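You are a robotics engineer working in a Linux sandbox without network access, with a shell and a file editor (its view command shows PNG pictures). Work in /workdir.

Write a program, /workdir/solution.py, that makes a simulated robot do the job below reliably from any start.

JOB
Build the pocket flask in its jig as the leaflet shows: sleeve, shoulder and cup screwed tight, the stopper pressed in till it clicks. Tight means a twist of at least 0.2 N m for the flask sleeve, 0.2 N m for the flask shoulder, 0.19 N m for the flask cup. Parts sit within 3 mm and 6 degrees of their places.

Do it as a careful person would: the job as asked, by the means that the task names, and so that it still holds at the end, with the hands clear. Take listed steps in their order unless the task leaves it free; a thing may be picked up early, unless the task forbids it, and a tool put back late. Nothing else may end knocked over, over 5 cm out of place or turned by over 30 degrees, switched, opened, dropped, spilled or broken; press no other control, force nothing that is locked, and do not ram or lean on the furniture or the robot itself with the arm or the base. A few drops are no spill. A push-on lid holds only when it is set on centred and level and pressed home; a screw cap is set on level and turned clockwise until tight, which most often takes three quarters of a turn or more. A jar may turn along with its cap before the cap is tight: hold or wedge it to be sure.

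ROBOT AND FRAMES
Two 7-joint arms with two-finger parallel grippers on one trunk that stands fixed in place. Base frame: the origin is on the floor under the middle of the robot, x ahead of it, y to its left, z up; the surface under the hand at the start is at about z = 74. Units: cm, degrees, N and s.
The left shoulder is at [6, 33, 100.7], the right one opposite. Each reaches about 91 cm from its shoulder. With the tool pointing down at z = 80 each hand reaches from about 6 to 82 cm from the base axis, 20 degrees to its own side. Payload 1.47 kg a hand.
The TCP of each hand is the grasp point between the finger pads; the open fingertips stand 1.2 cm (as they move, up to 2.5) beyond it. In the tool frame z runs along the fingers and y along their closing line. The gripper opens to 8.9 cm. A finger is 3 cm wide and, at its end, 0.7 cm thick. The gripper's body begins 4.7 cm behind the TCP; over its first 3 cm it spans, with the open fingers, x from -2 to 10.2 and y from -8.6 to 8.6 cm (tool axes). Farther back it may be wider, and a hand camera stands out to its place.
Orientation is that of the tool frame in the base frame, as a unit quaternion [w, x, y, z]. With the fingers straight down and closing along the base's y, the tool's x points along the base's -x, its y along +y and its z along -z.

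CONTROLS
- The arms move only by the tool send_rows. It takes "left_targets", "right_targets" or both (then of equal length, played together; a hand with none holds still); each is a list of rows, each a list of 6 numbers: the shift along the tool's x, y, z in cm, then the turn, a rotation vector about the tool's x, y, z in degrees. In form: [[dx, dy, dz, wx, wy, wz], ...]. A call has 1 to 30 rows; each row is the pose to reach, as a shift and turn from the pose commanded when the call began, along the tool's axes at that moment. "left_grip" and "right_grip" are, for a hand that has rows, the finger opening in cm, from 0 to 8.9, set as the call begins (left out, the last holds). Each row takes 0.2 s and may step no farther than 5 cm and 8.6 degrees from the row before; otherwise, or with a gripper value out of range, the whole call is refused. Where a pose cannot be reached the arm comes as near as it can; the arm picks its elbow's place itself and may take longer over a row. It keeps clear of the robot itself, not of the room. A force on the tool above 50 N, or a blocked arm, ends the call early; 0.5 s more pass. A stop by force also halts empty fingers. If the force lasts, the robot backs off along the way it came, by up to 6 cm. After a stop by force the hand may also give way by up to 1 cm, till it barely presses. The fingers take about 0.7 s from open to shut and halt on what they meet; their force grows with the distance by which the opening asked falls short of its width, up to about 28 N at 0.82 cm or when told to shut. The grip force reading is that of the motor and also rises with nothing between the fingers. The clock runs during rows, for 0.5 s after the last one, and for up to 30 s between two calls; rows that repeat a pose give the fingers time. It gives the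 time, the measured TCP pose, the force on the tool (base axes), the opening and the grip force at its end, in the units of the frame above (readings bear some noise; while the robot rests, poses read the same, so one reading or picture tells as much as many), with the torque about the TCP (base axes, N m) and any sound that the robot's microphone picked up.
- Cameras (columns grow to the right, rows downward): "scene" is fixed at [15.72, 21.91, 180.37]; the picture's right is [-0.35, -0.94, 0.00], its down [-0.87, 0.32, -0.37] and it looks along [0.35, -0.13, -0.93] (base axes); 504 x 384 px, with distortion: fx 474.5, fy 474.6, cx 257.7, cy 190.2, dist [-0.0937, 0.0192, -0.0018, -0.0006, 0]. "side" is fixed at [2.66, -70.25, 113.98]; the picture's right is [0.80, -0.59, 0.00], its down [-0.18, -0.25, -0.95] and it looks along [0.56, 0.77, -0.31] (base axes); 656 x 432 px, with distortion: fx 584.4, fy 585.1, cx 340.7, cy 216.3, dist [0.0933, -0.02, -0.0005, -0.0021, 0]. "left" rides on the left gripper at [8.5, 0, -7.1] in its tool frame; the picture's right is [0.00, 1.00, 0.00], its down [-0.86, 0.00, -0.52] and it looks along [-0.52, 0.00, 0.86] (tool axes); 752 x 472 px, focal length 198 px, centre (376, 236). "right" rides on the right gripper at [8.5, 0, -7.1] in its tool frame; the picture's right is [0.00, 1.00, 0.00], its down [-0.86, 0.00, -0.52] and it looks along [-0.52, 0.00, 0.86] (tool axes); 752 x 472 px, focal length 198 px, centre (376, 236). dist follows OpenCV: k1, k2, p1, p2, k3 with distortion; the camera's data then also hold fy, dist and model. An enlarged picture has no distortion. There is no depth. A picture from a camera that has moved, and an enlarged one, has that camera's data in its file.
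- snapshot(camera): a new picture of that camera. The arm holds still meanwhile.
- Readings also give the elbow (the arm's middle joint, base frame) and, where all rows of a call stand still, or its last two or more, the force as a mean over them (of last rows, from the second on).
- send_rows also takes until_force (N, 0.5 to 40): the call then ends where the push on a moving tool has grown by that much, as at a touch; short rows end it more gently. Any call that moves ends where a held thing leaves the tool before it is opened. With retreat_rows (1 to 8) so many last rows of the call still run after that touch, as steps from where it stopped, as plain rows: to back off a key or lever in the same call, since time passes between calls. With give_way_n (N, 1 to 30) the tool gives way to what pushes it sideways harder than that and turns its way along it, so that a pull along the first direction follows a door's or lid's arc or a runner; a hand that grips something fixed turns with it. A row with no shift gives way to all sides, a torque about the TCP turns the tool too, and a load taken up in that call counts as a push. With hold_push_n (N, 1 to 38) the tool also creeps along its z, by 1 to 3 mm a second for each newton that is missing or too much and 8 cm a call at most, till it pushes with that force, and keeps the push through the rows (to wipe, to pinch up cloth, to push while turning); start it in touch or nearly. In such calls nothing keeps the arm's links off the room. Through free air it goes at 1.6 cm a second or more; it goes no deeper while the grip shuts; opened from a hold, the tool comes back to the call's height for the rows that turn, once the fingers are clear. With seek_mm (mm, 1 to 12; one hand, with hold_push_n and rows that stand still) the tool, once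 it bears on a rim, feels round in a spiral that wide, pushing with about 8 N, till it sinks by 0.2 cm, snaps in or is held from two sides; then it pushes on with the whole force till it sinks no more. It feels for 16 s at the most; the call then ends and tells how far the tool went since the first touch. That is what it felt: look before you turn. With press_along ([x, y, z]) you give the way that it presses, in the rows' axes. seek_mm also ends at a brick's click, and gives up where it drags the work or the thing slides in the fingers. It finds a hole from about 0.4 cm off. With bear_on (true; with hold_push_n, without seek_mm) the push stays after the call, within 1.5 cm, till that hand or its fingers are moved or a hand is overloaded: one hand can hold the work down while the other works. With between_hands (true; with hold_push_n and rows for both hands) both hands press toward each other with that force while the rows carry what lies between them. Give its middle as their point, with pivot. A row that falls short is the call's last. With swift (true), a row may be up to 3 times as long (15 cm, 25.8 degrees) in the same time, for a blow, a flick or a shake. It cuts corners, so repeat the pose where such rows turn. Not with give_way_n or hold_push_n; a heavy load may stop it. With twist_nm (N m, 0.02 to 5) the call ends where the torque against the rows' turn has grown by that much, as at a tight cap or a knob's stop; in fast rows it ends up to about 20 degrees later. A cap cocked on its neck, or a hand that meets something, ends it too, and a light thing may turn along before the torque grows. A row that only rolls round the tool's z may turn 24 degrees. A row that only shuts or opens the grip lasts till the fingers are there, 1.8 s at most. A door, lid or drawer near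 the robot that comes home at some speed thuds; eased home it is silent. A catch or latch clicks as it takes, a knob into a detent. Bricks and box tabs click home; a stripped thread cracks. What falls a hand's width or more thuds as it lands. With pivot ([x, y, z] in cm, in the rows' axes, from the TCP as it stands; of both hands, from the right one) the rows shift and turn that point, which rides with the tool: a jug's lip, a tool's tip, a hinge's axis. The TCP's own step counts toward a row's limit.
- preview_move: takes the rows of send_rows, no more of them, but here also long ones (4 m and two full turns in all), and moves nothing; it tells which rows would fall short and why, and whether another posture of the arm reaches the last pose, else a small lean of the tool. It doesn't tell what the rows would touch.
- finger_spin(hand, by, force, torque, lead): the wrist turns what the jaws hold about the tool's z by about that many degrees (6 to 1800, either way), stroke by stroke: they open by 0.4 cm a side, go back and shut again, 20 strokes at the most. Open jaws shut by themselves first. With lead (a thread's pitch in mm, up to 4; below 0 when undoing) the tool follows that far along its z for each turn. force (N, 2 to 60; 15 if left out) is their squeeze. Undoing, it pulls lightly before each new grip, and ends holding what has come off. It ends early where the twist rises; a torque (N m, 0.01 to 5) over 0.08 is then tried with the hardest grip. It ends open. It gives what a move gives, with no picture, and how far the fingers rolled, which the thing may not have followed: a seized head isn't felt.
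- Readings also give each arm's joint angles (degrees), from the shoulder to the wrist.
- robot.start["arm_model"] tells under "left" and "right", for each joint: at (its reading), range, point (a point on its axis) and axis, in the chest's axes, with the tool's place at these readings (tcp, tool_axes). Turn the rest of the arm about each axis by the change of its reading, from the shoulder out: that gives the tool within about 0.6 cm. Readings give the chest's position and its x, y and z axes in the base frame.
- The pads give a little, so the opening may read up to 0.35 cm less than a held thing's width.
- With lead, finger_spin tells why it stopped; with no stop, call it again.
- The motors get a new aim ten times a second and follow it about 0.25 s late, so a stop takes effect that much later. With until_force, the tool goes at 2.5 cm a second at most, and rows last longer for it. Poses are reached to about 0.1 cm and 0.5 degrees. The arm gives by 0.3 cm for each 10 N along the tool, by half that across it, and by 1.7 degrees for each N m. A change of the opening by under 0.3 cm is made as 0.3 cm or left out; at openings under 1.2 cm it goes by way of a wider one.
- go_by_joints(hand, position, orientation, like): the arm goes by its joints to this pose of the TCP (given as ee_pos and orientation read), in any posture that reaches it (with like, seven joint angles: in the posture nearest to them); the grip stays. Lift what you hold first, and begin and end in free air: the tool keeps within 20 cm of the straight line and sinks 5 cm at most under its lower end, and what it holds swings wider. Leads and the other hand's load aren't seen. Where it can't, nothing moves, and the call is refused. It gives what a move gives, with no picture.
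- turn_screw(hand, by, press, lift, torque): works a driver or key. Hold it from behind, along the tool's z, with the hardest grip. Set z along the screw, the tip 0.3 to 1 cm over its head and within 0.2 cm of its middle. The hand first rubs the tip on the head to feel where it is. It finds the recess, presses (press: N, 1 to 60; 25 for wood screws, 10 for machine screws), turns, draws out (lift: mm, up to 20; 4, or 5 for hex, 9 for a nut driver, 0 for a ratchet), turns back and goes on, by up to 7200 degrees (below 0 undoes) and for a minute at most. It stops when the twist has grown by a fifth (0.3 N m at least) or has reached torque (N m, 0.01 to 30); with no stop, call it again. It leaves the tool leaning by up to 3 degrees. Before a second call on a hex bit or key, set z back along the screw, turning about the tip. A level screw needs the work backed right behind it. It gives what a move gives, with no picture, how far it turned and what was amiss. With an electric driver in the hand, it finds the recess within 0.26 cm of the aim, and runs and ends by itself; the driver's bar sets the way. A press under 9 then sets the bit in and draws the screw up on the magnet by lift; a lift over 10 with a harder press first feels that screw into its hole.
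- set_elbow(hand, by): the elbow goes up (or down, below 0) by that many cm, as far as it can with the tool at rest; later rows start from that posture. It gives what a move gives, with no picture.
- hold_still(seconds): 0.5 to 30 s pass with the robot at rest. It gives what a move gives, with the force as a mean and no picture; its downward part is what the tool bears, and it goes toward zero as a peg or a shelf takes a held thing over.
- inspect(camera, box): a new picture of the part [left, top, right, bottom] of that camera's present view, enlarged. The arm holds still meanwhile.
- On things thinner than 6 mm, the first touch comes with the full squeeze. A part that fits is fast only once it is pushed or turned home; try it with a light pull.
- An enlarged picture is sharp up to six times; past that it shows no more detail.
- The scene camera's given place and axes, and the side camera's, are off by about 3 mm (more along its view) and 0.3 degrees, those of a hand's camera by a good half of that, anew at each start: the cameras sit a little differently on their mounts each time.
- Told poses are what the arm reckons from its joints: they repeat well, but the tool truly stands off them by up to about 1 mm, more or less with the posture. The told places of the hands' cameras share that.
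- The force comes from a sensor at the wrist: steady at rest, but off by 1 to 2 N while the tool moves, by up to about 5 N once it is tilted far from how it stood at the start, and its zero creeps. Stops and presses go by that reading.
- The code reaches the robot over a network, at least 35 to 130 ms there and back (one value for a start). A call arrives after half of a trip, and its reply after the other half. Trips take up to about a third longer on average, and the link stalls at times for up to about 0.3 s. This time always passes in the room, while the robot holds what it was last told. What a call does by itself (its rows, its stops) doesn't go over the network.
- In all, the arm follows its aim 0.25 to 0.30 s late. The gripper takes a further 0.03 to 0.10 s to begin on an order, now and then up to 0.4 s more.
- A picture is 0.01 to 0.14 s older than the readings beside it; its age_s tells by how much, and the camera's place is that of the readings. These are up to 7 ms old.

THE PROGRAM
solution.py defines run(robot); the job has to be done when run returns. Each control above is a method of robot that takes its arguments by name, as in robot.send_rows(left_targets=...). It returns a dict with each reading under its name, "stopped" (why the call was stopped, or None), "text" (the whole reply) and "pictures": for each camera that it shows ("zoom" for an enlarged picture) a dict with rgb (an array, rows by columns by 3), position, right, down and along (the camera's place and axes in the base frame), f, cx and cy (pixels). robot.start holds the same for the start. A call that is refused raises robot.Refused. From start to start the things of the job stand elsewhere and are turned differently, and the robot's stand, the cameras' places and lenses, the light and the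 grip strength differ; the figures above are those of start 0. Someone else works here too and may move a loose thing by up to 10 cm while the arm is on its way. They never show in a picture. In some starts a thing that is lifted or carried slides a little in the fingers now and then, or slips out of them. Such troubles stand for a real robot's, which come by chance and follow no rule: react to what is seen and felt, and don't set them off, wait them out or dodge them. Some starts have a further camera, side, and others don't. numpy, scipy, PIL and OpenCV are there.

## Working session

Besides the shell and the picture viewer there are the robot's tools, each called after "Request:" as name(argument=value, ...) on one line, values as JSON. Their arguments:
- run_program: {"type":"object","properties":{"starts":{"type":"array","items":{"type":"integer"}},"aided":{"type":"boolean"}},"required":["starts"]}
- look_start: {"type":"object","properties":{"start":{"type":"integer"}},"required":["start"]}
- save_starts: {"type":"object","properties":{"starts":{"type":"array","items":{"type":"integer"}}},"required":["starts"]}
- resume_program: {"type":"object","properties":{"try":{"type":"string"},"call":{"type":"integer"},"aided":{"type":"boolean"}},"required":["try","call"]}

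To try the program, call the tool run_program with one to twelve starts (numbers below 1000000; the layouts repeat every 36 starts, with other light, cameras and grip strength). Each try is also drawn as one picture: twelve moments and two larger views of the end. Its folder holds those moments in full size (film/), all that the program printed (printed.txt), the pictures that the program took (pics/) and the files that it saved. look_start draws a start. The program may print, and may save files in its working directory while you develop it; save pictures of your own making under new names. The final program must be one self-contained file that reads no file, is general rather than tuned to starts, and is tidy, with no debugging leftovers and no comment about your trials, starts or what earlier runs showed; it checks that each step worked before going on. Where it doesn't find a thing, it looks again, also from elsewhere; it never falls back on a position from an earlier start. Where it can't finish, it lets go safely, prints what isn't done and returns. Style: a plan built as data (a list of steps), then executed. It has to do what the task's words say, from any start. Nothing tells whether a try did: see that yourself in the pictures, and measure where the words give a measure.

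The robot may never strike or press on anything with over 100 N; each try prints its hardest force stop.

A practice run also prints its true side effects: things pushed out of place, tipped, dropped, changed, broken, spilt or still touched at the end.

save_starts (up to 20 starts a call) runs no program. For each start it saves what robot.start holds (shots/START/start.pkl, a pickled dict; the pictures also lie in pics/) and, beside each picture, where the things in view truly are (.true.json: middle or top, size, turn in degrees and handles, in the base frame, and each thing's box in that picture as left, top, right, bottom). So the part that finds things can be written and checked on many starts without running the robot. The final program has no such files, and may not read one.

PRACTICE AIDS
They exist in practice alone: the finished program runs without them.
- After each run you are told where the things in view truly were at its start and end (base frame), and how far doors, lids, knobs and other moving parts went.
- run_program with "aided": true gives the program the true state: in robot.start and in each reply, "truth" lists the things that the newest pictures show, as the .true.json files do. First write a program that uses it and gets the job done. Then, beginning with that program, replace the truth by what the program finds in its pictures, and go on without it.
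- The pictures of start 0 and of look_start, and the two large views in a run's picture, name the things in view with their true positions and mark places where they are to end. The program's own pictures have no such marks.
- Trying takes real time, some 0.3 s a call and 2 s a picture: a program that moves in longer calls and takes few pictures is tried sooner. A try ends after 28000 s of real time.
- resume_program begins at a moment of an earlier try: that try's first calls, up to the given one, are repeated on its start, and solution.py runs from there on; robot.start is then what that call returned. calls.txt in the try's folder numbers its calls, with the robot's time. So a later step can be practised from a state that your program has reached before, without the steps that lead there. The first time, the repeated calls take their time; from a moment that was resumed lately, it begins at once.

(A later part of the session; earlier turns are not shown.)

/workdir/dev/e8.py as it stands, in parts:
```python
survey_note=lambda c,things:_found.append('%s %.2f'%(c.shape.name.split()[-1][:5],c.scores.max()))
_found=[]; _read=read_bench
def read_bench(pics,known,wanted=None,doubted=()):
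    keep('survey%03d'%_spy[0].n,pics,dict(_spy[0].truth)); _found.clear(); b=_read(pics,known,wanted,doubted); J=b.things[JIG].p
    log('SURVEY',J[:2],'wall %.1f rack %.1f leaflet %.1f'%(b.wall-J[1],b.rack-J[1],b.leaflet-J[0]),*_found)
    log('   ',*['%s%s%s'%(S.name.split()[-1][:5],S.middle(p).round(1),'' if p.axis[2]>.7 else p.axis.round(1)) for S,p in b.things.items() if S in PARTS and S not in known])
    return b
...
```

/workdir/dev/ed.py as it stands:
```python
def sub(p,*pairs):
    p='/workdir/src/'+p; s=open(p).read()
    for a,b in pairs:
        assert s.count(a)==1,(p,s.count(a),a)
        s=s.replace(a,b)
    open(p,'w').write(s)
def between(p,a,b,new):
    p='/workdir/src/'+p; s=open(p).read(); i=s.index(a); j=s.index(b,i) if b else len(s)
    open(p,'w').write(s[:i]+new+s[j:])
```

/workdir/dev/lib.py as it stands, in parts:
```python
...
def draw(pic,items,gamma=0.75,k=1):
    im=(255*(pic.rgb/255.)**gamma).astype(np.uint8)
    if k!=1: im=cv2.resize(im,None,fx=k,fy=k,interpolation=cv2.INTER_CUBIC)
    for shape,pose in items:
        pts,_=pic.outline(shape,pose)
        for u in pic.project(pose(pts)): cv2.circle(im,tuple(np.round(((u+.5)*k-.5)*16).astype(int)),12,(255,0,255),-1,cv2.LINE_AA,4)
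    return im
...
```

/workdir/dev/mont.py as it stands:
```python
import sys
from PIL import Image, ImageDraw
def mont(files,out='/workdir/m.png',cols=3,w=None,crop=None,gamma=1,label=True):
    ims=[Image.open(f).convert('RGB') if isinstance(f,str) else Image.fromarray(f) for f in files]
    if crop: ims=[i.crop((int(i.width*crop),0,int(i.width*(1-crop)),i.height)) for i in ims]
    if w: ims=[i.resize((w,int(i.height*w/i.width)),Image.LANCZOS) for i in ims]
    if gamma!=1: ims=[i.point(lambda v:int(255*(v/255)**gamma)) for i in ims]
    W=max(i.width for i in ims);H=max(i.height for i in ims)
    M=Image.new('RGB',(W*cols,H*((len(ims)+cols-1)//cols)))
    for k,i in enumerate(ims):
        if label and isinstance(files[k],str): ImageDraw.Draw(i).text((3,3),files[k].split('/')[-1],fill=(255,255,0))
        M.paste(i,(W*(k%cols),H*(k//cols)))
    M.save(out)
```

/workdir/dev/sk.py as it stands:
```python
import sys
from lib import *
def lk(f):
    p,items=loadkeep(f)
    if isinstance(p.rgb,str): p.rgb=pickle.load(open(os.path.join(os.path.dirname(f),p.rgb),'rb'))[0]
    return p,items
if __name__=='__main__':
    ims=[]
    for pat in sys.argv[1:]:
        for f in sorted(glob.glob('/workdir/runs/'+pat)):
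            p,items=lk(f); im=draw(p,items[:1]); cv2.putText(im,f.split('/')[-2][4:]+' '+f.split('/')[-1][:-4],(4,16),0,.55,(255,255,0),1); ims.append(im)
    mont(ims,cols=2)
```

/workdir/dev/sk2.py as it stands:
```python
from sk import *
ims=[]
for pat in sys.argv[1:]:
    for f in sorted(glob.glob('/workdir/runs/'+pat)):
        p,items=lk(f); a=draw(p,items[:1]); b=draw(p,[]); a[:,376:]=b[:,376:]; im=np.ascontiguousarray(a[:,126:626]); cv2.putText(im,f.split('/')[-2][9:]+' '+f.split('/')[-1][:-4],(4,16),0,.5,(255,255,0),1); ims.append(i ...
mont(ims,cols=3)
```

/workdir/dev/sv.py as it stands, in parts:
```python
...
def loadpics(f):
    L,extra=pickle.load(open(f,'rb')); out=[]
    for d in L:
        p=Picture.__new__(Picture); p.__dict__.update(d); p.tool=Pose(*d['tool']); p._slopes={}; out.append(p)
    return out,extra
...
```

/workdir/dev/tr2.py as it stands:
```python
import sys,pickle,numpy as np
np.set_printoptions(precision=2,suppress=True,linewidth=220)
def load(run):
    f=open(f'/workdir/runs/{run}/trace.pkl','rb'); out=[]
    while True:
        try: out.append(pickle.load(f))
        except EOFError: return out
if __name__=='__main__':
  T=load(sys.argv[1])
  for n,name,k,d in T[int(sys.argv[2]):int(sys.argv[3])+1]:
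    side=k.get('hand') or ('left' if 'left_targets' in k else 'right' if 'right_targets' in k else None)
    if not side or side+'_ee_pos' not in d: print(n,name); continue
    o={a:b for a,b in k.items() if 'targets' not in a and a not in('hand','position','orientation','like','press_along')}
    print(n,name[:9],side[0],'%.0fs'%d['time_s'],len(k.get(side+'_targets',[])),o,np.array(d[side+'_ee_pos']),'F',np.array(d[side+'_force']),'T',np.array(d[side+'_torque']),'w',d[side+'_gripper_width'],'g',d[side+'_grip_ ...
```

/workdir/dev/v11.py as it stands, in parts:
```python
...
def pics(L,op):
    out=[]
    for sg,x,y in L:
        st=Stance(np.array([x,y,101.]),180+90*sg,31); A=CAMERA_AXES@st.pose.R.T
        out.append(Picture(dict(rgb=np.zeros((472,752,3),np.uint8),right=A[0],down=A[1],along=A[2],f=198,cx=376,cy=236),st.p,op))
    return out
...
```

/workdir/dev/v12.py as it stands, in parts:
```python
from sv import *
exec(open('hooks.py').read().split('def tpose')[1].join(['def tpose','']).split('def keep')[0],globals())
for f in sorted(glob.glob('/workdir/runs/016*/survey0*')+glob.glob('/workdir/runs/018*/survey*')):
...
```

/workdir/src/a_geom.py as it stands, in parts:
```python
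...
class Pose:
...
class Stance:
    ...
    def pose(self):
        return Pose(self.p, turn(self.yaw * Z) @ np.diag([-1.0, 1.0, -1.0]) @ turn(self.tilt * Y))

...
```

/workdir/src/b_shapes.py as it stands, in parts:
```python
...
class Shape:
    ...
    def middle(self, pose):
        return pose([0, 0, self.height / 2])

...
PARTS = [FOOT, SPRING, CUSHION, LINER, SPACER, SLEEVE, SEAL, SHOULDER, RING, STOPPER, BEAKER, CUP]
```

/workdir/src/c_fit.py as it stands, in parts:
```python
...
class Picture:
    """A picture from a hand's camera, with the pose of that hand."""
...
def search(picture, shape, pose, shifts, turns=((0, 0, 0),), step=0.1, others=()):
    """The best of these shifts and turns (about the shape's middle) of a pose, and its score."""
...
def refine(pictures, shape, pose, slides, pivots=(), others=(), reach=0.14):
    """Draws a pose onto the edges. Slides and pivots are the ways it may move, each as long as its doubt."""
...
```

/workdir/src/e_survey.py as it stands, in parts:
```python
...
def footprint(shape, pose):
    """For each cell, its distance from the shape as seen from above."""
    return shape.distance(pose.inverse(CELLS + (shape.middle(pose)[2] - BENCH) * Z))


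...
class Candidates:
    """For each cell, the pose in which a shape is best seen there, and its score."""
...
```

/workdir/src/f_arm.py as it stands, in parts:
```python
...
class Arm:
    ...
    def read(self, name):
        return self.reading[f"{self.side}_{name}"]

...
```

```bash
cd /workdir/dev; cat mock.py mock_extra.py; cut -c1-170 ../runs/019_start95/log.txt | grep -v "^    fit\|^    [a-z]*\[" | sed -n 1,200p | grep -A14 "way neck" | head -40
```

```text
# ideal robot with stubbed sight: exercises the logic and watches elbows, wrists and clearances
import sys,os,pickle,json,glob,time,numpy as np
os.makedirs('/tmp/mock',exist_ok=True); os.chdir('/tmp/mock')
G={}; exec(compile(open('/workdir/solution.py').read(),'solution.py','exec'),G); globals().update({k:v for k,v in G.items() if k[0]!='_'})
def truth(s):
    T={}
    for f in sorted(glob.glob(f'/workdir/shots/{s}/pics/*.true.json')):
        for t in json.load(open(f))['things']: T[t['name']]=t
    return T
class Mock:
    class Refused(Exception): pass
    def __init__(s,n):
        s.start=pickle.load(open(f'/workdir/shots/{n}/start.pkl','rb')); s.T=truth(n); s.start['truth']=list(s.T.values()); s.r={k:v for k,v in s.start.items() if k!='pictures'}
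        s.arm={h:Arm(s,h) for h in('left','right')}; s.pose={h:a.pose for h,a in s.arm.items()}; s.j={h:np.array(s.start[h+'_joint angles']) for h in s.arm}
        s.rows=0; s.swings=0; s.worst=dict(elbow=-99,q6=99,margin=99,miss=0,gap=99); s.where={}; s.n=0
        s.wall=s.T['carrying ring']['centre'][1]+24.6+54
    def out(s,**k):
        s.n+=1
        for h,p in s.pose.items():
            x,y,z,w=Rotation.from_matrix(p.R).as_quat(); s.r[h+'_ee_pos']=p.p.tolist(); s.r[h+'_orientation']=[w,x,y,z]; s.r[h+'_joint angles']=s.j[h].tolist()
        return {**s.r,'stopped':None,**k}
    def bad(s,key,v,sign):
        if sign*v>sign*s.worst[key]:
            s.worst[key]=round(float(v),1); f=sys._getframe(2); names=[]
            while f:
                if f.f_code.co_filename=='solution.py' and f.f_code.co_name not in('call','send','follow','move','run','build','fit'): names.append(f.f_code.co_name)
                if 'step' in f.f_locals and hasattr(f.f_locals['step'],'part'): part=f.f_locals['step'].part.name.split()[-1]; names.append('') if 0 else None; s.part=part
                f=f.f_back
            s.where[key]=getattr(s,'part','')+':'+'/'.join(names[:2])
    def send_rows(s,**k):
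        h='left' if 'left_targets' in k else 'right'; p0=s.pose[h]; rows=k[h+'_targets']; assert 1<=len(rows)<=30; last=p0; c=s.arm[h].chain
        o='right' if h=='left' else 'left'
        for r in rows:
            p=p0@Pose(np.array(r[:3]),turn(r[3:])); d=last.inverse@p
            assert np.linalg.norm(d.p)<=5 and np.linalg.norm(Rotation.from_matrix(d.R).as_rotvec(degrees=True))<=8.6,('row too long',d.p)
            last=p; j=s.j[h]=c.track(s.j[h],p); t,pts,_=c.forward(j); s.rows+=1
            if h=='left': s.bad('elbow',pts[3][1]-s.wall,1)
            s.bad('q6',abs(j[5]),-1); s.bad('margin',np.minimum(j-c.range[:,0],c.range[:,1]-j).min(),-1); s.bad('miss',np.linalg.norm(t.p-p.p),1)
            A=p(HB[:,:3]); B=s.pose[o](HB[:,:3]); s.bad('gap',(np.linalg.norm(A[:,None]-B,axis=-1)-HB[:,3]-HB[:,3:]).min(),-1)
        s.pose[h]=last
        if h+'_grip' in k:
            g=k[h+'_grip']; s.r[h+'_gripper_width']=g+.9 if all(np.allclose(r,0,atol=1e-6) for r in rows) and g<s.r[h+'_gripper_width']-2 else g
        return s.out(**({'heard':'snap'} if k.get('hold_push_n',0)>20 else {}))
    def go_by_joints(s,hand,position,orientation,like=None): s.j[hand]=np.array(like); s.swings+=1; return s.out()
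    def finger_spin(s,hand,**k): return s.out(**{'stopped':'the twist at the wrist rose','fingers rolled':530})
    def shot(s,h):
        if h not in s.pose: return dict(rgb=np.zeros((8,8,3),np.uint8))
        A=CAMERA_AXES@s.pose[h].R.T; return dict(rgb=np.zeros((472,752,3),np.uint8),right=A[0],down=A[1],along=A[2],f=198,cx=376,cy=236)
    def snapshot(s,camera): return {'pictures':{camera:s.shot(camera)}}
    def inspect(s,camera,box): assert 0<=box[0]<box[2]<=752 and 0<=box[1]<box[3]<=472,box; return {'pictures':{'zoom':s.shot(camera)}}
HB=hand_balls(6)[::12]; HB=np.r_[HB,hand_balls(6)[-5:]]
G['search']=lambda picture,shape,pose,*a,**k:(pose,1.); G['refine']=lambda pictures,shape,pose,*a,**k:Fit(pose,1.); G['keep']=lambda *a:None
if os.path.exists('/workdir/dev/mock_extra.py'): exec(open('/workdir/dev/mock_extra.py').read())
for n in map(int,sys.argv[1:]):
    open('log.txt','w'); m=Mock(n); t=time.time(); G['run'](m)
    print(n,'calls',m.n,'rows',m.rows,'swings',m.swings,'%.0fs'%(time.time()-t),' '.join(f'{k} {v}({m.where[k]})' if {'elbow':v>-13,'q6':v<12,'margin':v<5,'miss':v>.3,'gap':v<4}[k] else '' for k,v in m.worst.items()),open('log.txt').read().split('\n')[-2][:80],flush=True)
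def _rb(pics,known,wanted=None,doubted=()):
    b=true_bench(dict(m.T)); b.things.update(known); return b
G['_read']=_rb
 [116 309s] way neck seal left [ 12.138  15.    150.    200.   ] [50.532 -5.026 74.   ]
 [122 336s] TROUBLE glass liner the fingers met something beside it
SURVEY [66.532 -1.026] wall 53.6 rack -49.0 leaflet 22.5 ring 0.77 beake 0.62 stopp 0.59 liner 0.50 cup 0.47 sleev 0.45 ring 0.43 shoul 0.32 seal 0.24
 [156 418s] end 0.1 0.76 0.07
 [161 432s] way neck seal left [ 12.229  15.    140.     90.   ] [58.532 12.974 74.   ]
 [167 459s] TROUBLE glass liner the fingers met something beside it
SURVEY [66.532 -1.026] wall 53.6 rack -49.0 leaflet 22.5 ring 0.76 beake 0.60 stopp 0.57 liner 0.46 cup 0.44 ring 0.44 sleev 0.41 shoul 0.33 seal 0.31
 [203 545s] end 0.1 0.71 0.07
 [208 559s] way neck seal left [ 12.229  15.    140.     90.   ] [58.532 12.974 74.   ]
 [214 586s] TROUBLE glass liner the fingers met something beside it
SURVEY [66.532 -1.026] wall 53.6 rack -49.2 leaflet 22.7 ring 0.75 beake 0.60 stopp 0.56 liner 0.50 cup 0.45 sleev 0.44 ring 0.44 shoul 0.31 seal 0.29
 [250 672s] end 0.1 0.68 0.1
 [254 685s] way neck seal left [ 12.229  15.    140.     90.   ] [58.532 12.974 74.   ]
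 [260 711s] TROUBLE glass liner the fingers met something beside it
SURVEY [66.532 -1.026] wall 53.8 rack -49.0 leaflet 22.5 ring 0.76 beake 0.61 stopp 0.58 liner 0.49 sleev 0.46 cup 0.45 ring 0.45 shoul 0.31 seal 0.24
 [297 797s] end 0.1 0.65 0.07
 [301 809s] way neck seal left [ 12.229  15.    140.     90.   ] [58.532 12.974 74.   ]
 [307 835s] TROUBLE glass liner the fingers met something beside it
SURVEY [66.532 -1.026] wall 53.6 rack -49.0 leaflet 22.5 ring 0.76 beake 0.58 stopp 0.57 liner 0.47 ring 0.43 cup 0.43 sleev 0.41 seal 0.31 shoul 0.31
 [343 921s] end 0.1 0.71 0.08
 [348 935s] way neck seal left [ 12.229  15.    140.     90.   ] [58.532 12.974 74.   ]
 [354 961s] TROUBLE glass liner the fingers met something beside it
SURVEY [66.532 -1.026] wall 53.6 rack -49.0 leaflet 22.5 ring 0.77 beake 0.60 stopp 0.57 liner 0.49 ring 0.45 cup 0.45 sleev 0.44 shoul 0.30 seal 0.29
 [390 1047s] end 0.1 0.75 0.07
 [394 1059s] way neck seal left [ 12.229  15.    140.     90.   ] [58.532 12.974 74.   ]
 [400 1085s] TROUBLE glass liner the fingers met something beside it
SURVEY [66.532 -1.026] wall 53.6 rack -49.0 leaflet 22.5 ring 0.77 beake 0.60 stopp 0.58 liner 0.51 sleev 0.46 cup 0.45 ring 0.44 shoul 0.29 seal 0.23
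 [437 1170s] end 0.1 0.79 0.08
 [441 1183s] way neck seal left [ 12.229  15.    140.     90.   ] [58.532 12.974 74.   ]
 [447 1209s] TROUBLE glass liner the fingers met something beside it
END
```

```bash
cd /workdir/dev; cat sv.py | head -20; python3 - <<'E'
from lib import *
import glob
f=sorted(glob.glob('/workdir/runs/019_start95/survey*.pkl'))[1]
D,T=pickle.load(open(f,'rb')); pics=[]
for d in D:
    p=Picture.__new__(Picture); p.__dict__.update(d); p.tool=Pose(*d['tool']); p._slopes={}; pics.append(p)
survey_note=lambda *a:None
b=read_bench(pics,{}); pickle.dump(({k.name:(v.p,v.R) for k,v in b.things.items()},b.wall,b.rack,b.leaflet,b.flat),open('/tmp/b23.pkl','wb'))
for k,v in b.things.items(): print(k.name,k.middle(v).round(1),end='; ')
im=np.uint8(np.clip(b.flat*60,0,255)); im=np.dstack([im]*3)
for k,v in b.things.items(): im[footprint(k,v)<0]=(255,120,0) if k in PARTS else (0,120,255)
mont([np.ascontiguousarray(im[::-1,::-1]),pics[3].rgb],cols=2)
E
```

```text
from lib import *
def loadpics(f):
    L,extra=pickle.load(open(f,'rb')); out=[]
    for d in L:
        p=Picture.__new__(Picture); p.__dict__.update(d); p.tool=Pose(*d['tool']); p._slopes={}; out.append(p)
    return out,extra
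if __name__=='__main__':
    pics,T=loadpics(glob.glob('/workdir/runs/'+sys.argv[1])[0]); mont([p.rgb for p in pics],cols=2)Traceback (most recent call last):
  File "<stdin>", line 8, in <module>
  File "/workdir/src/e_survey.py", line 179, in read_bench
    survey_note(surest, things)
    ^^^^^^^^^^^
NameError: name 'survey_note' is not defined
```

View /workdir/m.png

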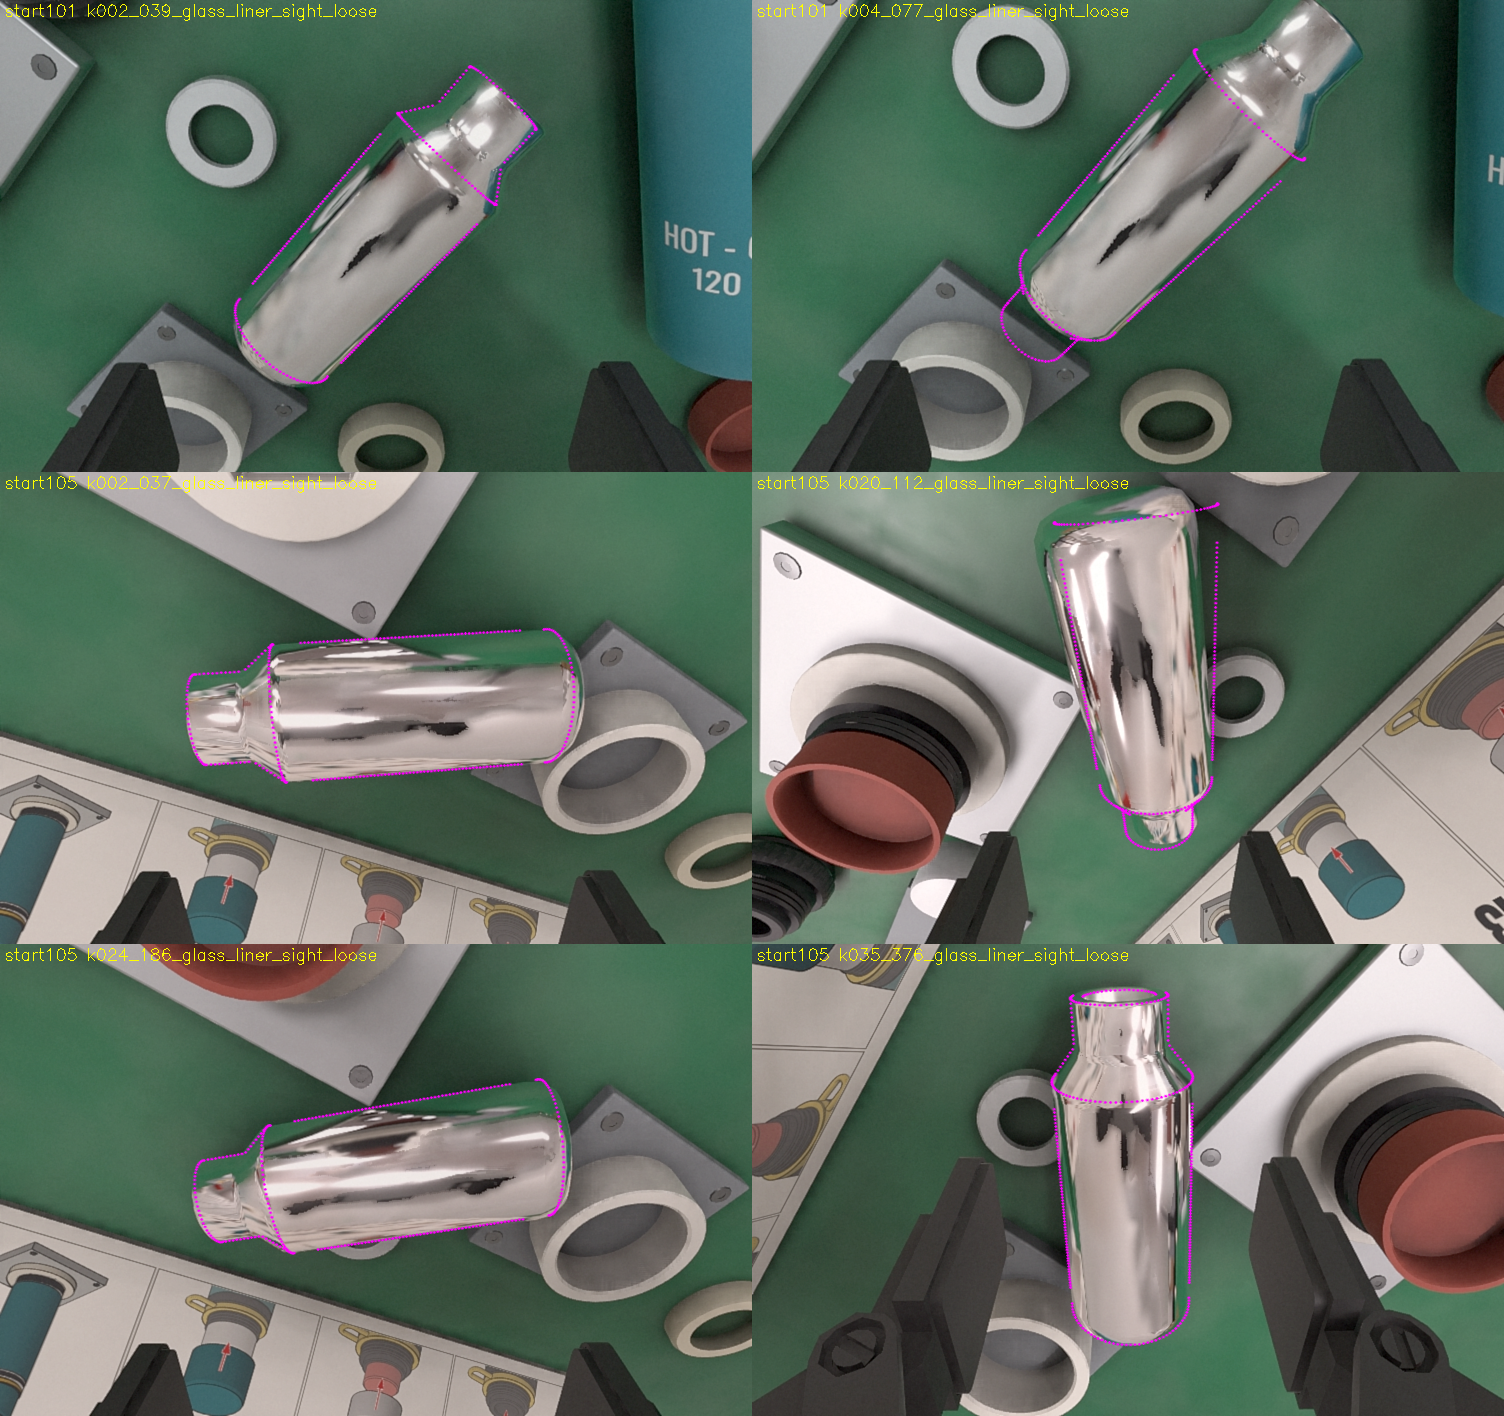

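```bash
cd /workdir/dev; python3 - <<'E'
from ed import *
sub('e_survey.py',("        survey_note(surest, things)\n",""))
s=open('hooks.py').read()
s=s.replace("survey_note=lambda c,things:_found.append('%s %.2f'%(c.shape.name.split()[-1][:5],c.scores.max()))\n","""_best=Candidates.best
def _b(c): _found.append('%s %.2f'%(c.shape.name.split()[-1][:5],c.scores.max())); return _best(c)
Candidates.best=_b
""")
open('hooks.py','w').write(s)
E
python3 - <<'E'
from sv import *
pics,T=loadpics(sorted(glob.glob('/workdir/runs/019_start95/survey*.pkl'))[1])
b=read_bench(pics,{}); pickle.dump(({k.name:(v.p,v.R) for k,v in b.things.items()},b.wall,b.rack,b.leaflet,b.flat),open('/tmp/b23.pkl','wb'))
for k,v in b.things.items(): print(k.name,k.middle(v).round(1),end='; ')
im=np.uint8(np.clip(b.flat*60,0,255)); im=np.dstack([im]*3)
for k,v in b.things.items(): im[footprint(k,v)<0]=(255,120,0) if k in PARTS else (0,120,255)
mont([np.ascontiguousarray(im[::-1,::-1]),pics[4].rgb],cols=2)
E
```

```text
jig [71.2 15.6 75. ]; spacer ring [55.   2.2 74.6]; inner beaker [58.  -9.8 75.3]; boss for the carrying ring [ 72.4 -24.6  75.4]; flask stopper [ 66.  -11.2  75.3]; peg [ 72.4 -16.6  74.8]; glass liner [73.  -9.4 80.2]; flask cup [ 86.6 -27.4  76. ]; flask sleeve [72.6 31.6 76.9]; carrying ring [ 72.6 -24.8  76.2]; flask shoulder [ 58.  -39.8  76. ]; liner cushion [67.2 -1.2 75.9]; neck seal [74.  -2.8 74.4]; foot spring [ 71.8 -16.4  75.6]; round stand [63.   2.8 75.4]; 
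```

```bash
cd /workdir/dev; python3 - <<'E'
from sv import *
pics,T=loadpics(sorted(glob.glob('/workdir/runs/019_start95/survey*.pkl'))[0])
b=read_bench(pics,{}); pickle.dump(({k.name:(v.p,v.R) for k,v in b.things.items()},b.wall,b.rack,b.leaflet,b.flat),open('/tmp/b23.pkl','wb'))
for k,v in b.things.items(): print(k.name,k.middle(v).round(1),end='; ')
im=np.uint8(np.clip(b.flat*60,0,255)); im=np.dstack([im]*3)
for k,v in b.things.items(): im[footprint(k,v)<0]=(255,120,0) if k in PARTS else (0,120,255)
mont([np.ascontiguousarray(im[::-1,::-1]),pics[3].rgb],cols=2)
E
```

```text
jig [66.6 -0.8 75. ]; spacer ring [55.   2.4 74.6]; boss for the carrying ring [ 72.6 -24.2  75.4]; peg [ 72.6 -16.2  74.8]; inner beaker [58.  -9.4 75.3]; liner cushion [71.8  9.  75.1]; flask stopper [ 66.  -10.8  75.3]; round stand [71.2 15.6 75.4]; glass liner [73.2 -8.8 80.2]; flask sleeve [72.4 31.6 76.9]; flask cup [ 87.  -27.2  76. ]; neck seal [74.2 -2.4 74.4]; carrying ring [ 72.8 -24.2  76.2]; flask foot [58.8 20.8 75.6]; foot spring [ 52.6 -24.2  74.8]; flask shoulder [ 58.2 -39.6  76. ]; 
```

View /workdir/m.png

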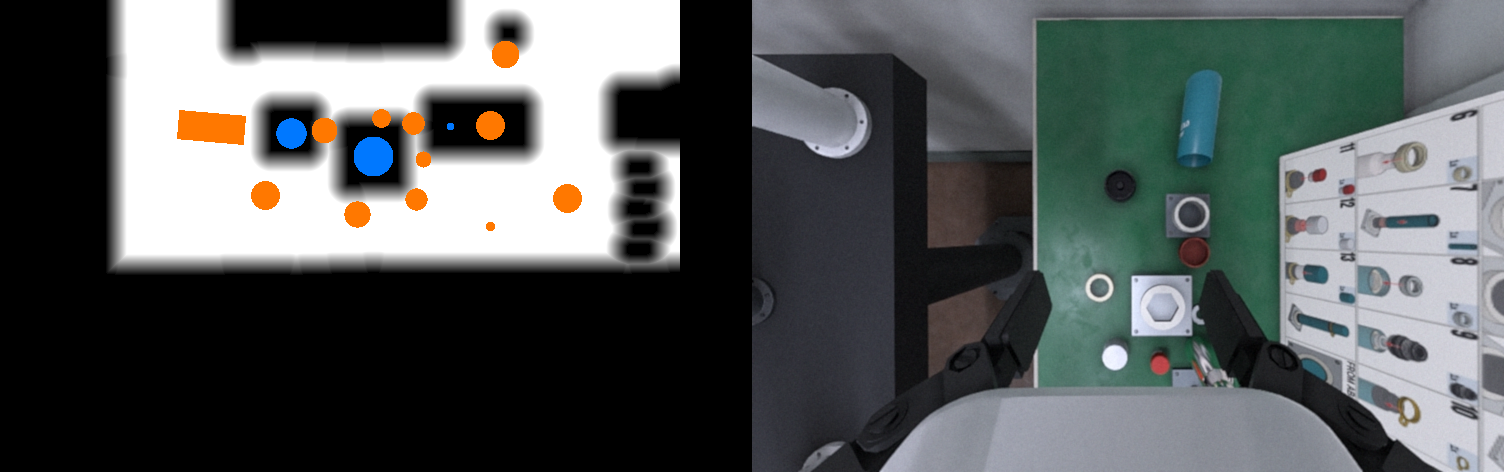

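```bash
cd /workdir; cut -c1-150 runs/019_start73/log.txt | grep -v "^    [a-z]*\[" | sed -n '1,8p;28,108p' | grep -v "_calibrate\|sight_mark\|TRUTH\|grip" | head -70; echo; cut -c1-150 runs/019_start84/log.txt | grep -v "^    [a-z]*\[" | grep -B4 -A3 "TROUBLE" | head -50
```

```text
SURVEY [66.4  4. ] wall 53.4 rack -48.8 leaflet 17.0 ring 0.82 seal 0.70 ring 0.67 peg 0.67 beake 0.62 liner 0.62 cushi 0.57 sleev 0.56 stopp 0.54 cup
    fit k001_040_sleeves_end_sight_sleeve moved [-0.008  0.191  0.054] tilt 0.9 yaw 0.1 match 0.27
 [40 104s] end 0.1 0.27 0.07
    fit k002_044_sleeves_end_sight_sleeve moved [ 0.025 -0.079  0.001] tilt 0.5 yaw -171.5 match 0.09
 [44 122s] end 0.2 0.09 0.05
 [44 122s] TROUBLE flask foot the flask sleeve is not where it was seen
SURVEY [66.4  4. ] wall 53.4 rack -48.8 leaflet 17.0 ring 0.82 seal 0.71 liner 0.62 beake 0.61 sleev 0.59 stand 0.56 cushi 0.56 stopp 0.54 cup 0.52 ri
    fit k003_080_sleeves_end_sight_sleeve moved [-0.086 -0.049 -0.089] tilt 0.3 yaw 67.7 match 0.73
    fit k015_124_foot_spring_sight_held moved [ 0.01  -0.028 -0.001] tilt 0.0 yaw 0.0 match 0.80
 [127 341s] put [ 0.061 -0.059  3.499] [-0.02 -0.14 -0.45]
    fit k017_130_foot_spring_sight_on_jig moved [-0.009  0.021  0.068] tilt 3.0 yaw 0.2 match 0.80
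 [130 344s] check [ 0.175 -0.253  0.367] 3.0 0.8
 [131 344s] way liner cushion left [  0.548   0.    190.    190.   ] [66.494  4.028 78.   ]
    fit k018_135_liner_cushion_sight_loose moved [0.041 0.034 0.   ] tilt 0.0 yaw 0.0 match 0.92
    fit k019_142_liner_cushion_sight_held moved [ 0.046 -0.016 -0.009] tilt 0.0 yaw 0.0 match 0.89
 [145 385s] put [ 0.066 -0.021  3.962] [ 0.1 -0.4  0.2]
    fit k021_148_liner_cushion_sight_on_jig moved [ 0.423 -0.054  0.55 ] tilt 0.3 yaw 0.2 match 0.16
 [148 388s] check [ 0.427 -0.049  0.4  ] 0.3 0.16
    fit k022_150_liner_cushion_sight_on_jig moved [0.015 0.145 0.248] tilt 1.5 yaw 1.6 match 0.33
 [150 394s] check [0.017 0.168 0.176] 0.2 0.48
    fit k023_152_liner_cushion_sight_on_jig moved [ 0.    -0.239  0.354] tilt 0.5 yaw 10.0 match 0.16
 [152 403s] check [ 0.006 -0.333  0.354] 0.5 0.16
 [153 403s] TROUBLE liner cushion it does not show on the jig
    fit k024_155_liner_cushion_sight_on_jig moved [0.008 0.145 0.237] tilt 0.3 yaw 11.3 match 0.96
 [155 412s] check [0.006 0.201 0.237] 0.3 0.96
 [155 412s] way liner cushion left [ 0.706  0.    30.    30.   ] [66.494  4.028 78.   ]
    fit k025_165_liner_cushion_sight_held moved [-0.078 -0.03   0.013] tilt 0.0 yaw 11.3 match 0.40
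    fit k026_165_liner_cushion_sight_held moved [-0.014  0.021  0.079] tilt 0.4 yaw 11.3 match 0.88
 [168 440s] put [-0.055  0.033  4.307] [-0.5 -0.1  0.5]
 [169 442s] firm [ 0.064 -0.038  4.258] [-0.4  0.1 -0.6]
 [171 460s] seek [-0.182  0.045  3.911] [ 0.5 -0.5 -0.2] None
    fit k028_174_liner_cushion_sight_on_jig moved [-0.341 -0.086  0.454] tilt 0.9 yaw -0.7 match 0.19
 [174 463s] check [-0.407 -0.142  0.304] 0.9 0.19
    fit k029_178_liner_cushion_sight_on_jig moved [-0.018  0.128  0.241] tilt 0.3 yaw -11.2 match 0.94
 [178 477s] check [-0.02   0.185  0.241] 0.3 0.94
 [179 477s] way flask shoulder right [  3.58  15.   170.   170.  ] [50.494 10.028 74.   ]
    fit k030_184_flask_shoulder_sight_loose moved [-0.023 -0.026  0.   ] tilt 0.0 yaw 0.0 match 0.89
    fit k031_191_flask_shoulder_sight_held moved [ 0.028  0.009 -0.014] tilt 0.0 yaw 0.0 match 0.84
 [195 532s] way glass liner left [ 0.619  0.    50.    50.   ] [66.494  4.028 78.85 ]
    fit k032_199_glass_liner_sight_loose moved [-0.051 -0.017  0.   ] tilt 0.0 yaw -2.2 match 0.65
    fit k033_205_glass_liner_sight_held moved [-0.006 -0.018  0.016] tilt 0.0 yaw -2.2 match 0.49
    fit k034_205_glass_liner_sight_held moved [-0.026 -0.039  0.013] tilt 0.2 yaw -2.2 match 0.48
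 [208 564s] put [-0.079 -0.037  4.916] [-0.2 -0.1 -0.6]
    fit k036_211_glass_liner_sight_on_jig moved [-0.02  -0.023  0.045] tilt 0.1 yaw -0.0 match 0.83
 [211 568s] check [-0.076 -0.035  0.045] 0.1 0.83
 [212 568s] way spacer ring left [  0.859   0.    130.    130.   ] [66.494  4.028 88.7  ]
    fit k037_215_spacer_ring_sight_loose moved [ 0.014 -0.005  0.   ] tilt 0.0 yaw -0.0 match 0.90
    fit k038_221_spacer_ring_sight_held moved [-0.009  0.007 -0.014] tilt 0.0 yaw -0.0 match 0.82
 [224 599s] put [-0.018 -0.048 14.686] [-0.1  0.2  0. ]
    fit k040_227_spacer_ring_sight_on_jig moved [ 0.005 -0.018  0.021] tilt 0.4 yaw -0.0 match 0.77
 [227 602s] check [-0.043 -0.072  0.021] 0.4 0.77
 [228 602s] way flask sleeve left [  2.5  75.  250.  240. ] [50.494 -3.972 74.   ]
    fit k041_231_flask_sleeve_sight_loose moved [ 0.011 -0.007  0.028] tilt 0.5 yaw -112.6 match 0.17
 [231 614s] TROUBLE flask sleeve the flask sleeve is not where it was seen
SURVEY [66.494  4.028] wall 53.4 rack -49.2 leaflet 16.9 seal 0.67 beake 0.62 sleev 0.56 stopp 0.51 cup 0.51 ring 0.44 shoul 0.39
    fit k042_262_sleeves_end_sight_sleeve moved [-0.035  0.067 -0.1  ] tilt 0.2 yaw -111.8 match 0.71
 [262 682s] end 0.1 0.71 0.11
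 [262 682s] way flask sleeve right [  2.694  85.    250.    310.   ] [ 54.494 -13.972  74.   ]
    fit k043_265_flask_sleeve_sight_loose moved [ 0.042 -0.045  0.004] tilt 0.3 yaw -109.9 match 0.84
    fit k044_273_flask_sleeve_sight_held moved [-0.014  0.01   0.009] tilt 0.0 yaw 129.7 match 0.77
 [277 720s] way flask sleeve right [  3.403  15.    240.    210.   ] [66.494  4.028 77.4  ]
    fit k045_280_flask_sleeve_sight_loose moved [-0.008 -0.012  0.   ] tilt 0.0 yaw 129.8 match 0.84
    fit k046_286_flask_sleeve_sight_held moved [-0.065 -0.034 -0.145] tilt 0.0 yaw 99.4 match 0.73
 [292 765s] put [ 0.012 -0.037  3.786] [-0.83 -0.06  2.25]
 [299 831s] spin [0.048 0.126 3.4  ] 511.0 the twist at the wrist rose to the torque asked for [ 0.02  0.15 -0.7 ] None
    fit k048_302_flask_sleeve_sight_on_jig moved [0.028 0.092 0.002] tilt 0.5 yaw -0.0 match 0.80
 [302 834s] check [ 0.001 -0.005  0.002] 0.5 0.8
 [303 834s] way neck seal right [  5.291 -15.     90.     80.   ] [66.494  4.028 90.75 ]
    fit k049_307_neck_seal_sight_loose moved [0.021 0.041 0.   ] tilt 0.0 yaw -0.8 match 0.94

 [90 229s] check [-0.03   0.018 -0.143] 1.4 0.88
 [91 229s] TRUTH after foot spring [51.5, 4.0, 77.6] 51.0 tilt 0 [76.8, 78.4]
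 [91 229s] way liner cushion left [  1.743   0.    270.    270.   ] [51.502  3.962 78.   ]
    fit k016_096_liner_cushion_sight_loose moved [-0.115  0.065  0.   ] tilt 0.0 yaw 0.0 match 0.04
 [96 255s] TROUBLE liner cushion the liner cushion is not where it was seen
SURVEY [51.502  3.962] wall 53.4 rack -49.0 leaflet 20.9 ring 0.78 seal 0.63 beake 0.57 cushi 0.50 liner 0.49 sleev 0.44 ring 0.42 shoul 0.36 cup 0.32
    fit k017_132_sleeves_end_sight_sleeve moved [ 0.007  0.    -0.04 ] tilt 0.2 yaw -129.8 match 0.70
 [132 341s] end 0.2 0.7 0.08
--
    fit k025_166_neck_seal_sight_held moved [ 0.024  0.004 -0.133] tilt 0.0 yaw 1.0 match 0.96
 [170 438s] way glass liner right [ 0.541  0.    90.    90.   ] [51.502  3.962 78.85 ]
    fit k026_174_glass_liner_sight_loose moved [0.015 0.057 0.   ] tilt 0.0 yaw -0.2 match 0.66
 [177 464s] grip 4.54 25.0 [-0.65 -0.15  0.48]
 [179 467s] TROUBLE glass liner stopped in row 5 (right hand): the held thing left the tool; the commanded pose is now the measured one
    fit k027_185_glass_liner_sight_on_jig moved [ 0.025  0.061 -0.168] tilt 1.1 yaw -0.0 match 0.16
 [185 486s] check [ 0.416  1.302 -0.027] 24.0 0.39
    fit k028_188_glass_liner_sight_on_jig moved [ 0.029 -0.145  0.153] tilt 0.5 yaw -0.0 match 0.19
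--
 [307 821s] put [ 0.038 -0.072 17.269] [ 0.5  0.2 -0.6]
    fit k050_310_neck_seal_sight_on_jig moved [ 0.108  0.162 -0.24 ] tilt 8.1 yaw -1.1 match 0.60
 [310 824s] check [ 0.143 -0.108  0.238] 12.4 0.86
 [311 824s] TRUTH after neck seal [51.7, 3.9, 91.5] -173.0 tilt 12 [90.5, 92.5]
 [311 824s] TROUBLE neck seal it sits askew
 [311 824s] way neck seal left [ 0.55  0.   20.   20.  ] [51.502  3.962 90.75 ]
 [316 835s] grip 3.78 22.9 [ 0.17  0.17 -0.61]
 [318 837s] TROUBLE neck seal stopped in row 1 (left hand): the held thing left the tool; the commanded pose is now the measured one
    fit k051_321_neck_seal_sight_held moved [-0.025 -0.015  0.   ] tilt 0.0 yaw 34.9 match 0.11
    fit k052_321_neck_seal_sight_held moved [-0.082 -0.167  0.159] tilt 2.1 yaw 34.7 match 0.13
    fit k053_328_neck_seal_sight_on_jig moved [0.014 0.05  0.094] tilt 0.8 yaw -0.0 match 0.45
--
 [328 866s] way neck seal left [ 0.552  0.    20.    20.   ] [51.502  3.962 90.75 ]
 [334 884s] grip 2.75 0.2 [-0.09  0.69  2.23]
    fit k054_338_neck_seal_sight_held moved [-0.104 -0.007  0.016] tilt 0.0 yaw 5.6 match 0.14
    fit k055_338_neck_seal_sight_held moved [-0.075 -0.024  0.004] tilt 2.7 yaw 5.6 match 0.25
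 [338 889s] TROUBLE neck seal it does not show between the fingers
    fit k056_341_neck_seal_sight_held moved [-0.183 -0.151  0.145] tilt 0.0 yaw 35.7 match 0.11
    fit k057_341_neck_seal_sight_held moved [-0.136 -0.116  0.16 ] tilt 2.1 yaw 35.4 match 0.14
    fit k058_348_neck_seal_sight_on_jig moved [-0.006 -0.156 -0.201] tilt 2.4 yaw 0.0 match 0.43
--
 [350 925s] way neck seal left [ 0.555  0.    20.    20.   ] [51.502  3.962 90.75 ]
 [355 937s] grip 2.75 0.2 [ 0.04  0.59 -0.39]
    fit k060_359_neck_seal_sight_held moved [-0.027  0.002 -0.004] tilt 0.0 yaw 4.0 match 0.15
    fit k061_359_neck_seal_sight_held moved [-0.041 -0.014  0.027] tilt 0.3 yaw 4.0 match 0.26
 [359 942s] TROUBLE neck seal it does not show between the fingers
    fit k062_362_neck_seal_sight_held moved [-0.1   -0.162  0.143] tilt 0.0 yaw 34.1 match 0.12
    fit k063_362_neck_seal_sight_held moved [-0.044 -0.021  0.1  ] tilt 1.6 yaw 34.0 match 0.15
    fit k064_369_neck_seal_sight_on_jig moved [ 0.014 -0.252 -0.376] tilt 2.3 yaw 0.1 match 0.41
--
 [371 979s] way neck seal left [ 0.555  0.    20.    20.   ] [51.502  3.962 90.75 ]
 [376 992s] grip 3.14 8.5 [0.02 0.56 0.  ]
```

```bash
cd /workdir/dev; python3 sk2.py '019_start73/k02[1-4]*' '019_start73/k028*' '019_start73/k001*' '019_start73/k041*' '019_start73/k050*' '019_start73/k055*'; python3 - <<'E'
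from tr2 import load
for r,nm in (('019_start73','flask sleeve'),('019_start73','liner cushion'),('019_start73','foot spring'),('019_start84','liner cushion')):
    last=None; print(r,nm)
    for n,name,k,d in load(r)[:260]:
        for t in d.get('truth') or []:
            if t['name']==nm:
                v=(t['centre'],t['yaw'],t['tilt'])
                if v!=last: print(n,v,end='; '); last=v
    print()
E
```

```text
019_start73 flask sleeve
0 ([53.5, 5.2, 76.9], -175.0, 90); 39 ([53.1, -3.2, 77.0], 158.0, 90); 105 ([55.6, -4.1, 77.0], 158.0, 90); 
019_start73 liner cushion
0 ([51.7, 20.1, 75.1], -35.0, 0); 138 ([51.7, 20.1, 75.1], -36.0, 1); 139 ([51.7, 20.1, 78.1], -36.0, 1); 140 ([61.1, 3.0, 90.2], -36.0, 0); 141 ([61.0, 3.1, 81.2], -36.0, 0); 144 ([66.5, 3.9, 80.1], -36.0, 0); 145 ([66.5, 4.0, 79.1], -36.0, 0); 161 ([66.5, 4.1, 79.1], -34.0, 1); 162 ([66.5, 4.1, 82.1], -34.0, 1); 163 ([71.2, 6.8, 83.6], -34.0, 1); 164 ([71.2, 6.8, 81.0], -34.0, 1); 167 ([66.5, 4.1, 80.2], -34.0, 1); 168 ([66.5, 4.0, 79.4], -34.0, 1); 169 ([66.6, 4.0, 79.4], -34.0, 1); 170 ([66.4, 4.0, 79.2], -35.0, 7); 172 ([66.4, 4.0, 79.1], -35.0, 0); 
019_start73 foot spring
0 ([56.1, -28.3, 74.8], 163.0, 0); 120 ([56.2, -28.2, 74.8], 164.0, 0); 121 ([56.1, -28.2, 77.7], 164.0, 0); 122 ([62.5, 7.9, 85.3], 164.0, 0); 123 ([62.9, 8.2, 80.9], 164.0, 0); 126 ([66.5, 3.9, 79.8], 164.0, 0); 127 ([66.5, 4.0, 78.3], 164.0, 0); 128 ([66.5, 4.0, 77.6], 168.0, 0); 161 ([66.5, 4.1, 77.6], 170.0, 0); 162 ([66.5, 4.1, 77.6], 169.0, 0); 168 ([66.5, 4.0, 77.6], 169.0, 0); 169 ([66.6, 4.0, 77.6], 169.0, 0); 170 ([66.5, 4.0, 77.6], 170.0, 1); 171 ([66.5, 4.0, 77.6], 170.0, 0); 
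019_start84 liner cushion
0 ([35.1, 33.9, 75.1], 112.0, 0); 95 ([35.0, 24.9, 75.1], 110.0, 0); 145 ([35.1, 25.1, 75.1], 105.0, 0); 146 ([35.0, 25.1, 78.1], 105.0, 0); 147 ([49.7, -1.2, 90.1], 105.0, 0); 148 ([49.6, -1.2, 81.2], 105.0, 0); 151 ([51.5, 4.0, 80.1], 105.0, 0); 152 ([51.5, 4.0, 79.1], 105.0, 0); 153 ([51.5, 4.0, 79.1], 104.0, 0); 241 ([51.5, 4.1, 79.1], 104.0, 0); 
```

View /workdir/m.png

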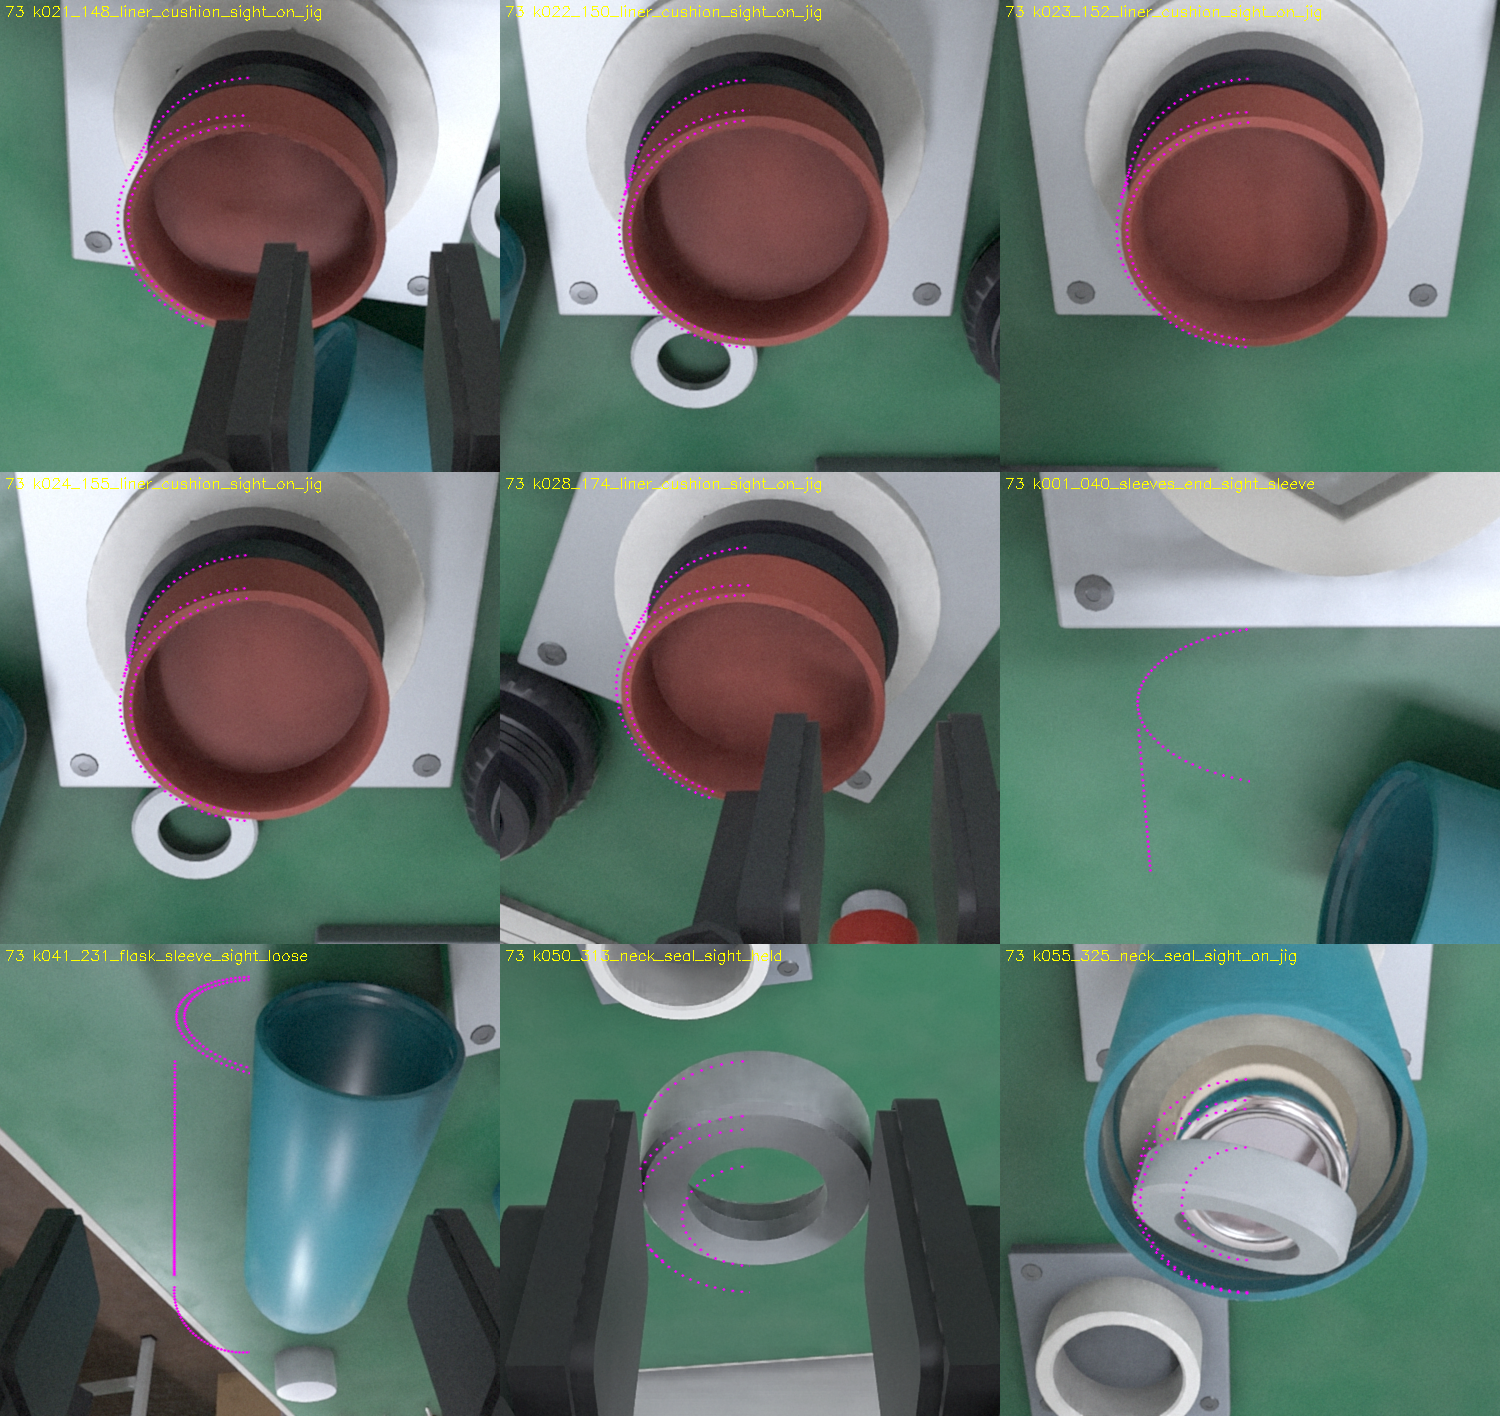

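```bash
cd /workdir/dev; python3 - <<'E'
from sk import *
ims=[]
for k in ('k024','k022'):
    f=glob.glob('/workdir/runs/019_start73/%s*'%k)[0]; p,items=lk(f); S,pose=items[0]; print(k,pose.p,p.eye,p.f,p.middle,p.rgb.shape)
    home=Pose(np.array([66.494,4.028,78]))
    for q in (pose,home):
        print(search(p,S,q,np.zeros((1,3)),step=0.05,others=items[1:])[1], refine([p],S,q,[X,Y,Z],[5*X,5*Y,3*Z],items[1:]).match)
        ims.append(draw(p,[(S,q)],k=2)[100:600,440:1080])
mont(ims,cols=2)
E
```

```text
k024 [66.502  4.223 78.237] [66.469 12.652 94.126] 843.1 [380.3 238.1] (472, 752, 3)
0.3978421813853034 0.9485294117647058
0.598663353502963 0.9448529411764706
k022 [66.51   4.224 78.248] [66.497 12.573 94.281] 847.1 [376.  240.3] (472, 752, 3)
0.3919726652203045 0.9338235294117647
0.572327466515897 0.34558823529411764
```

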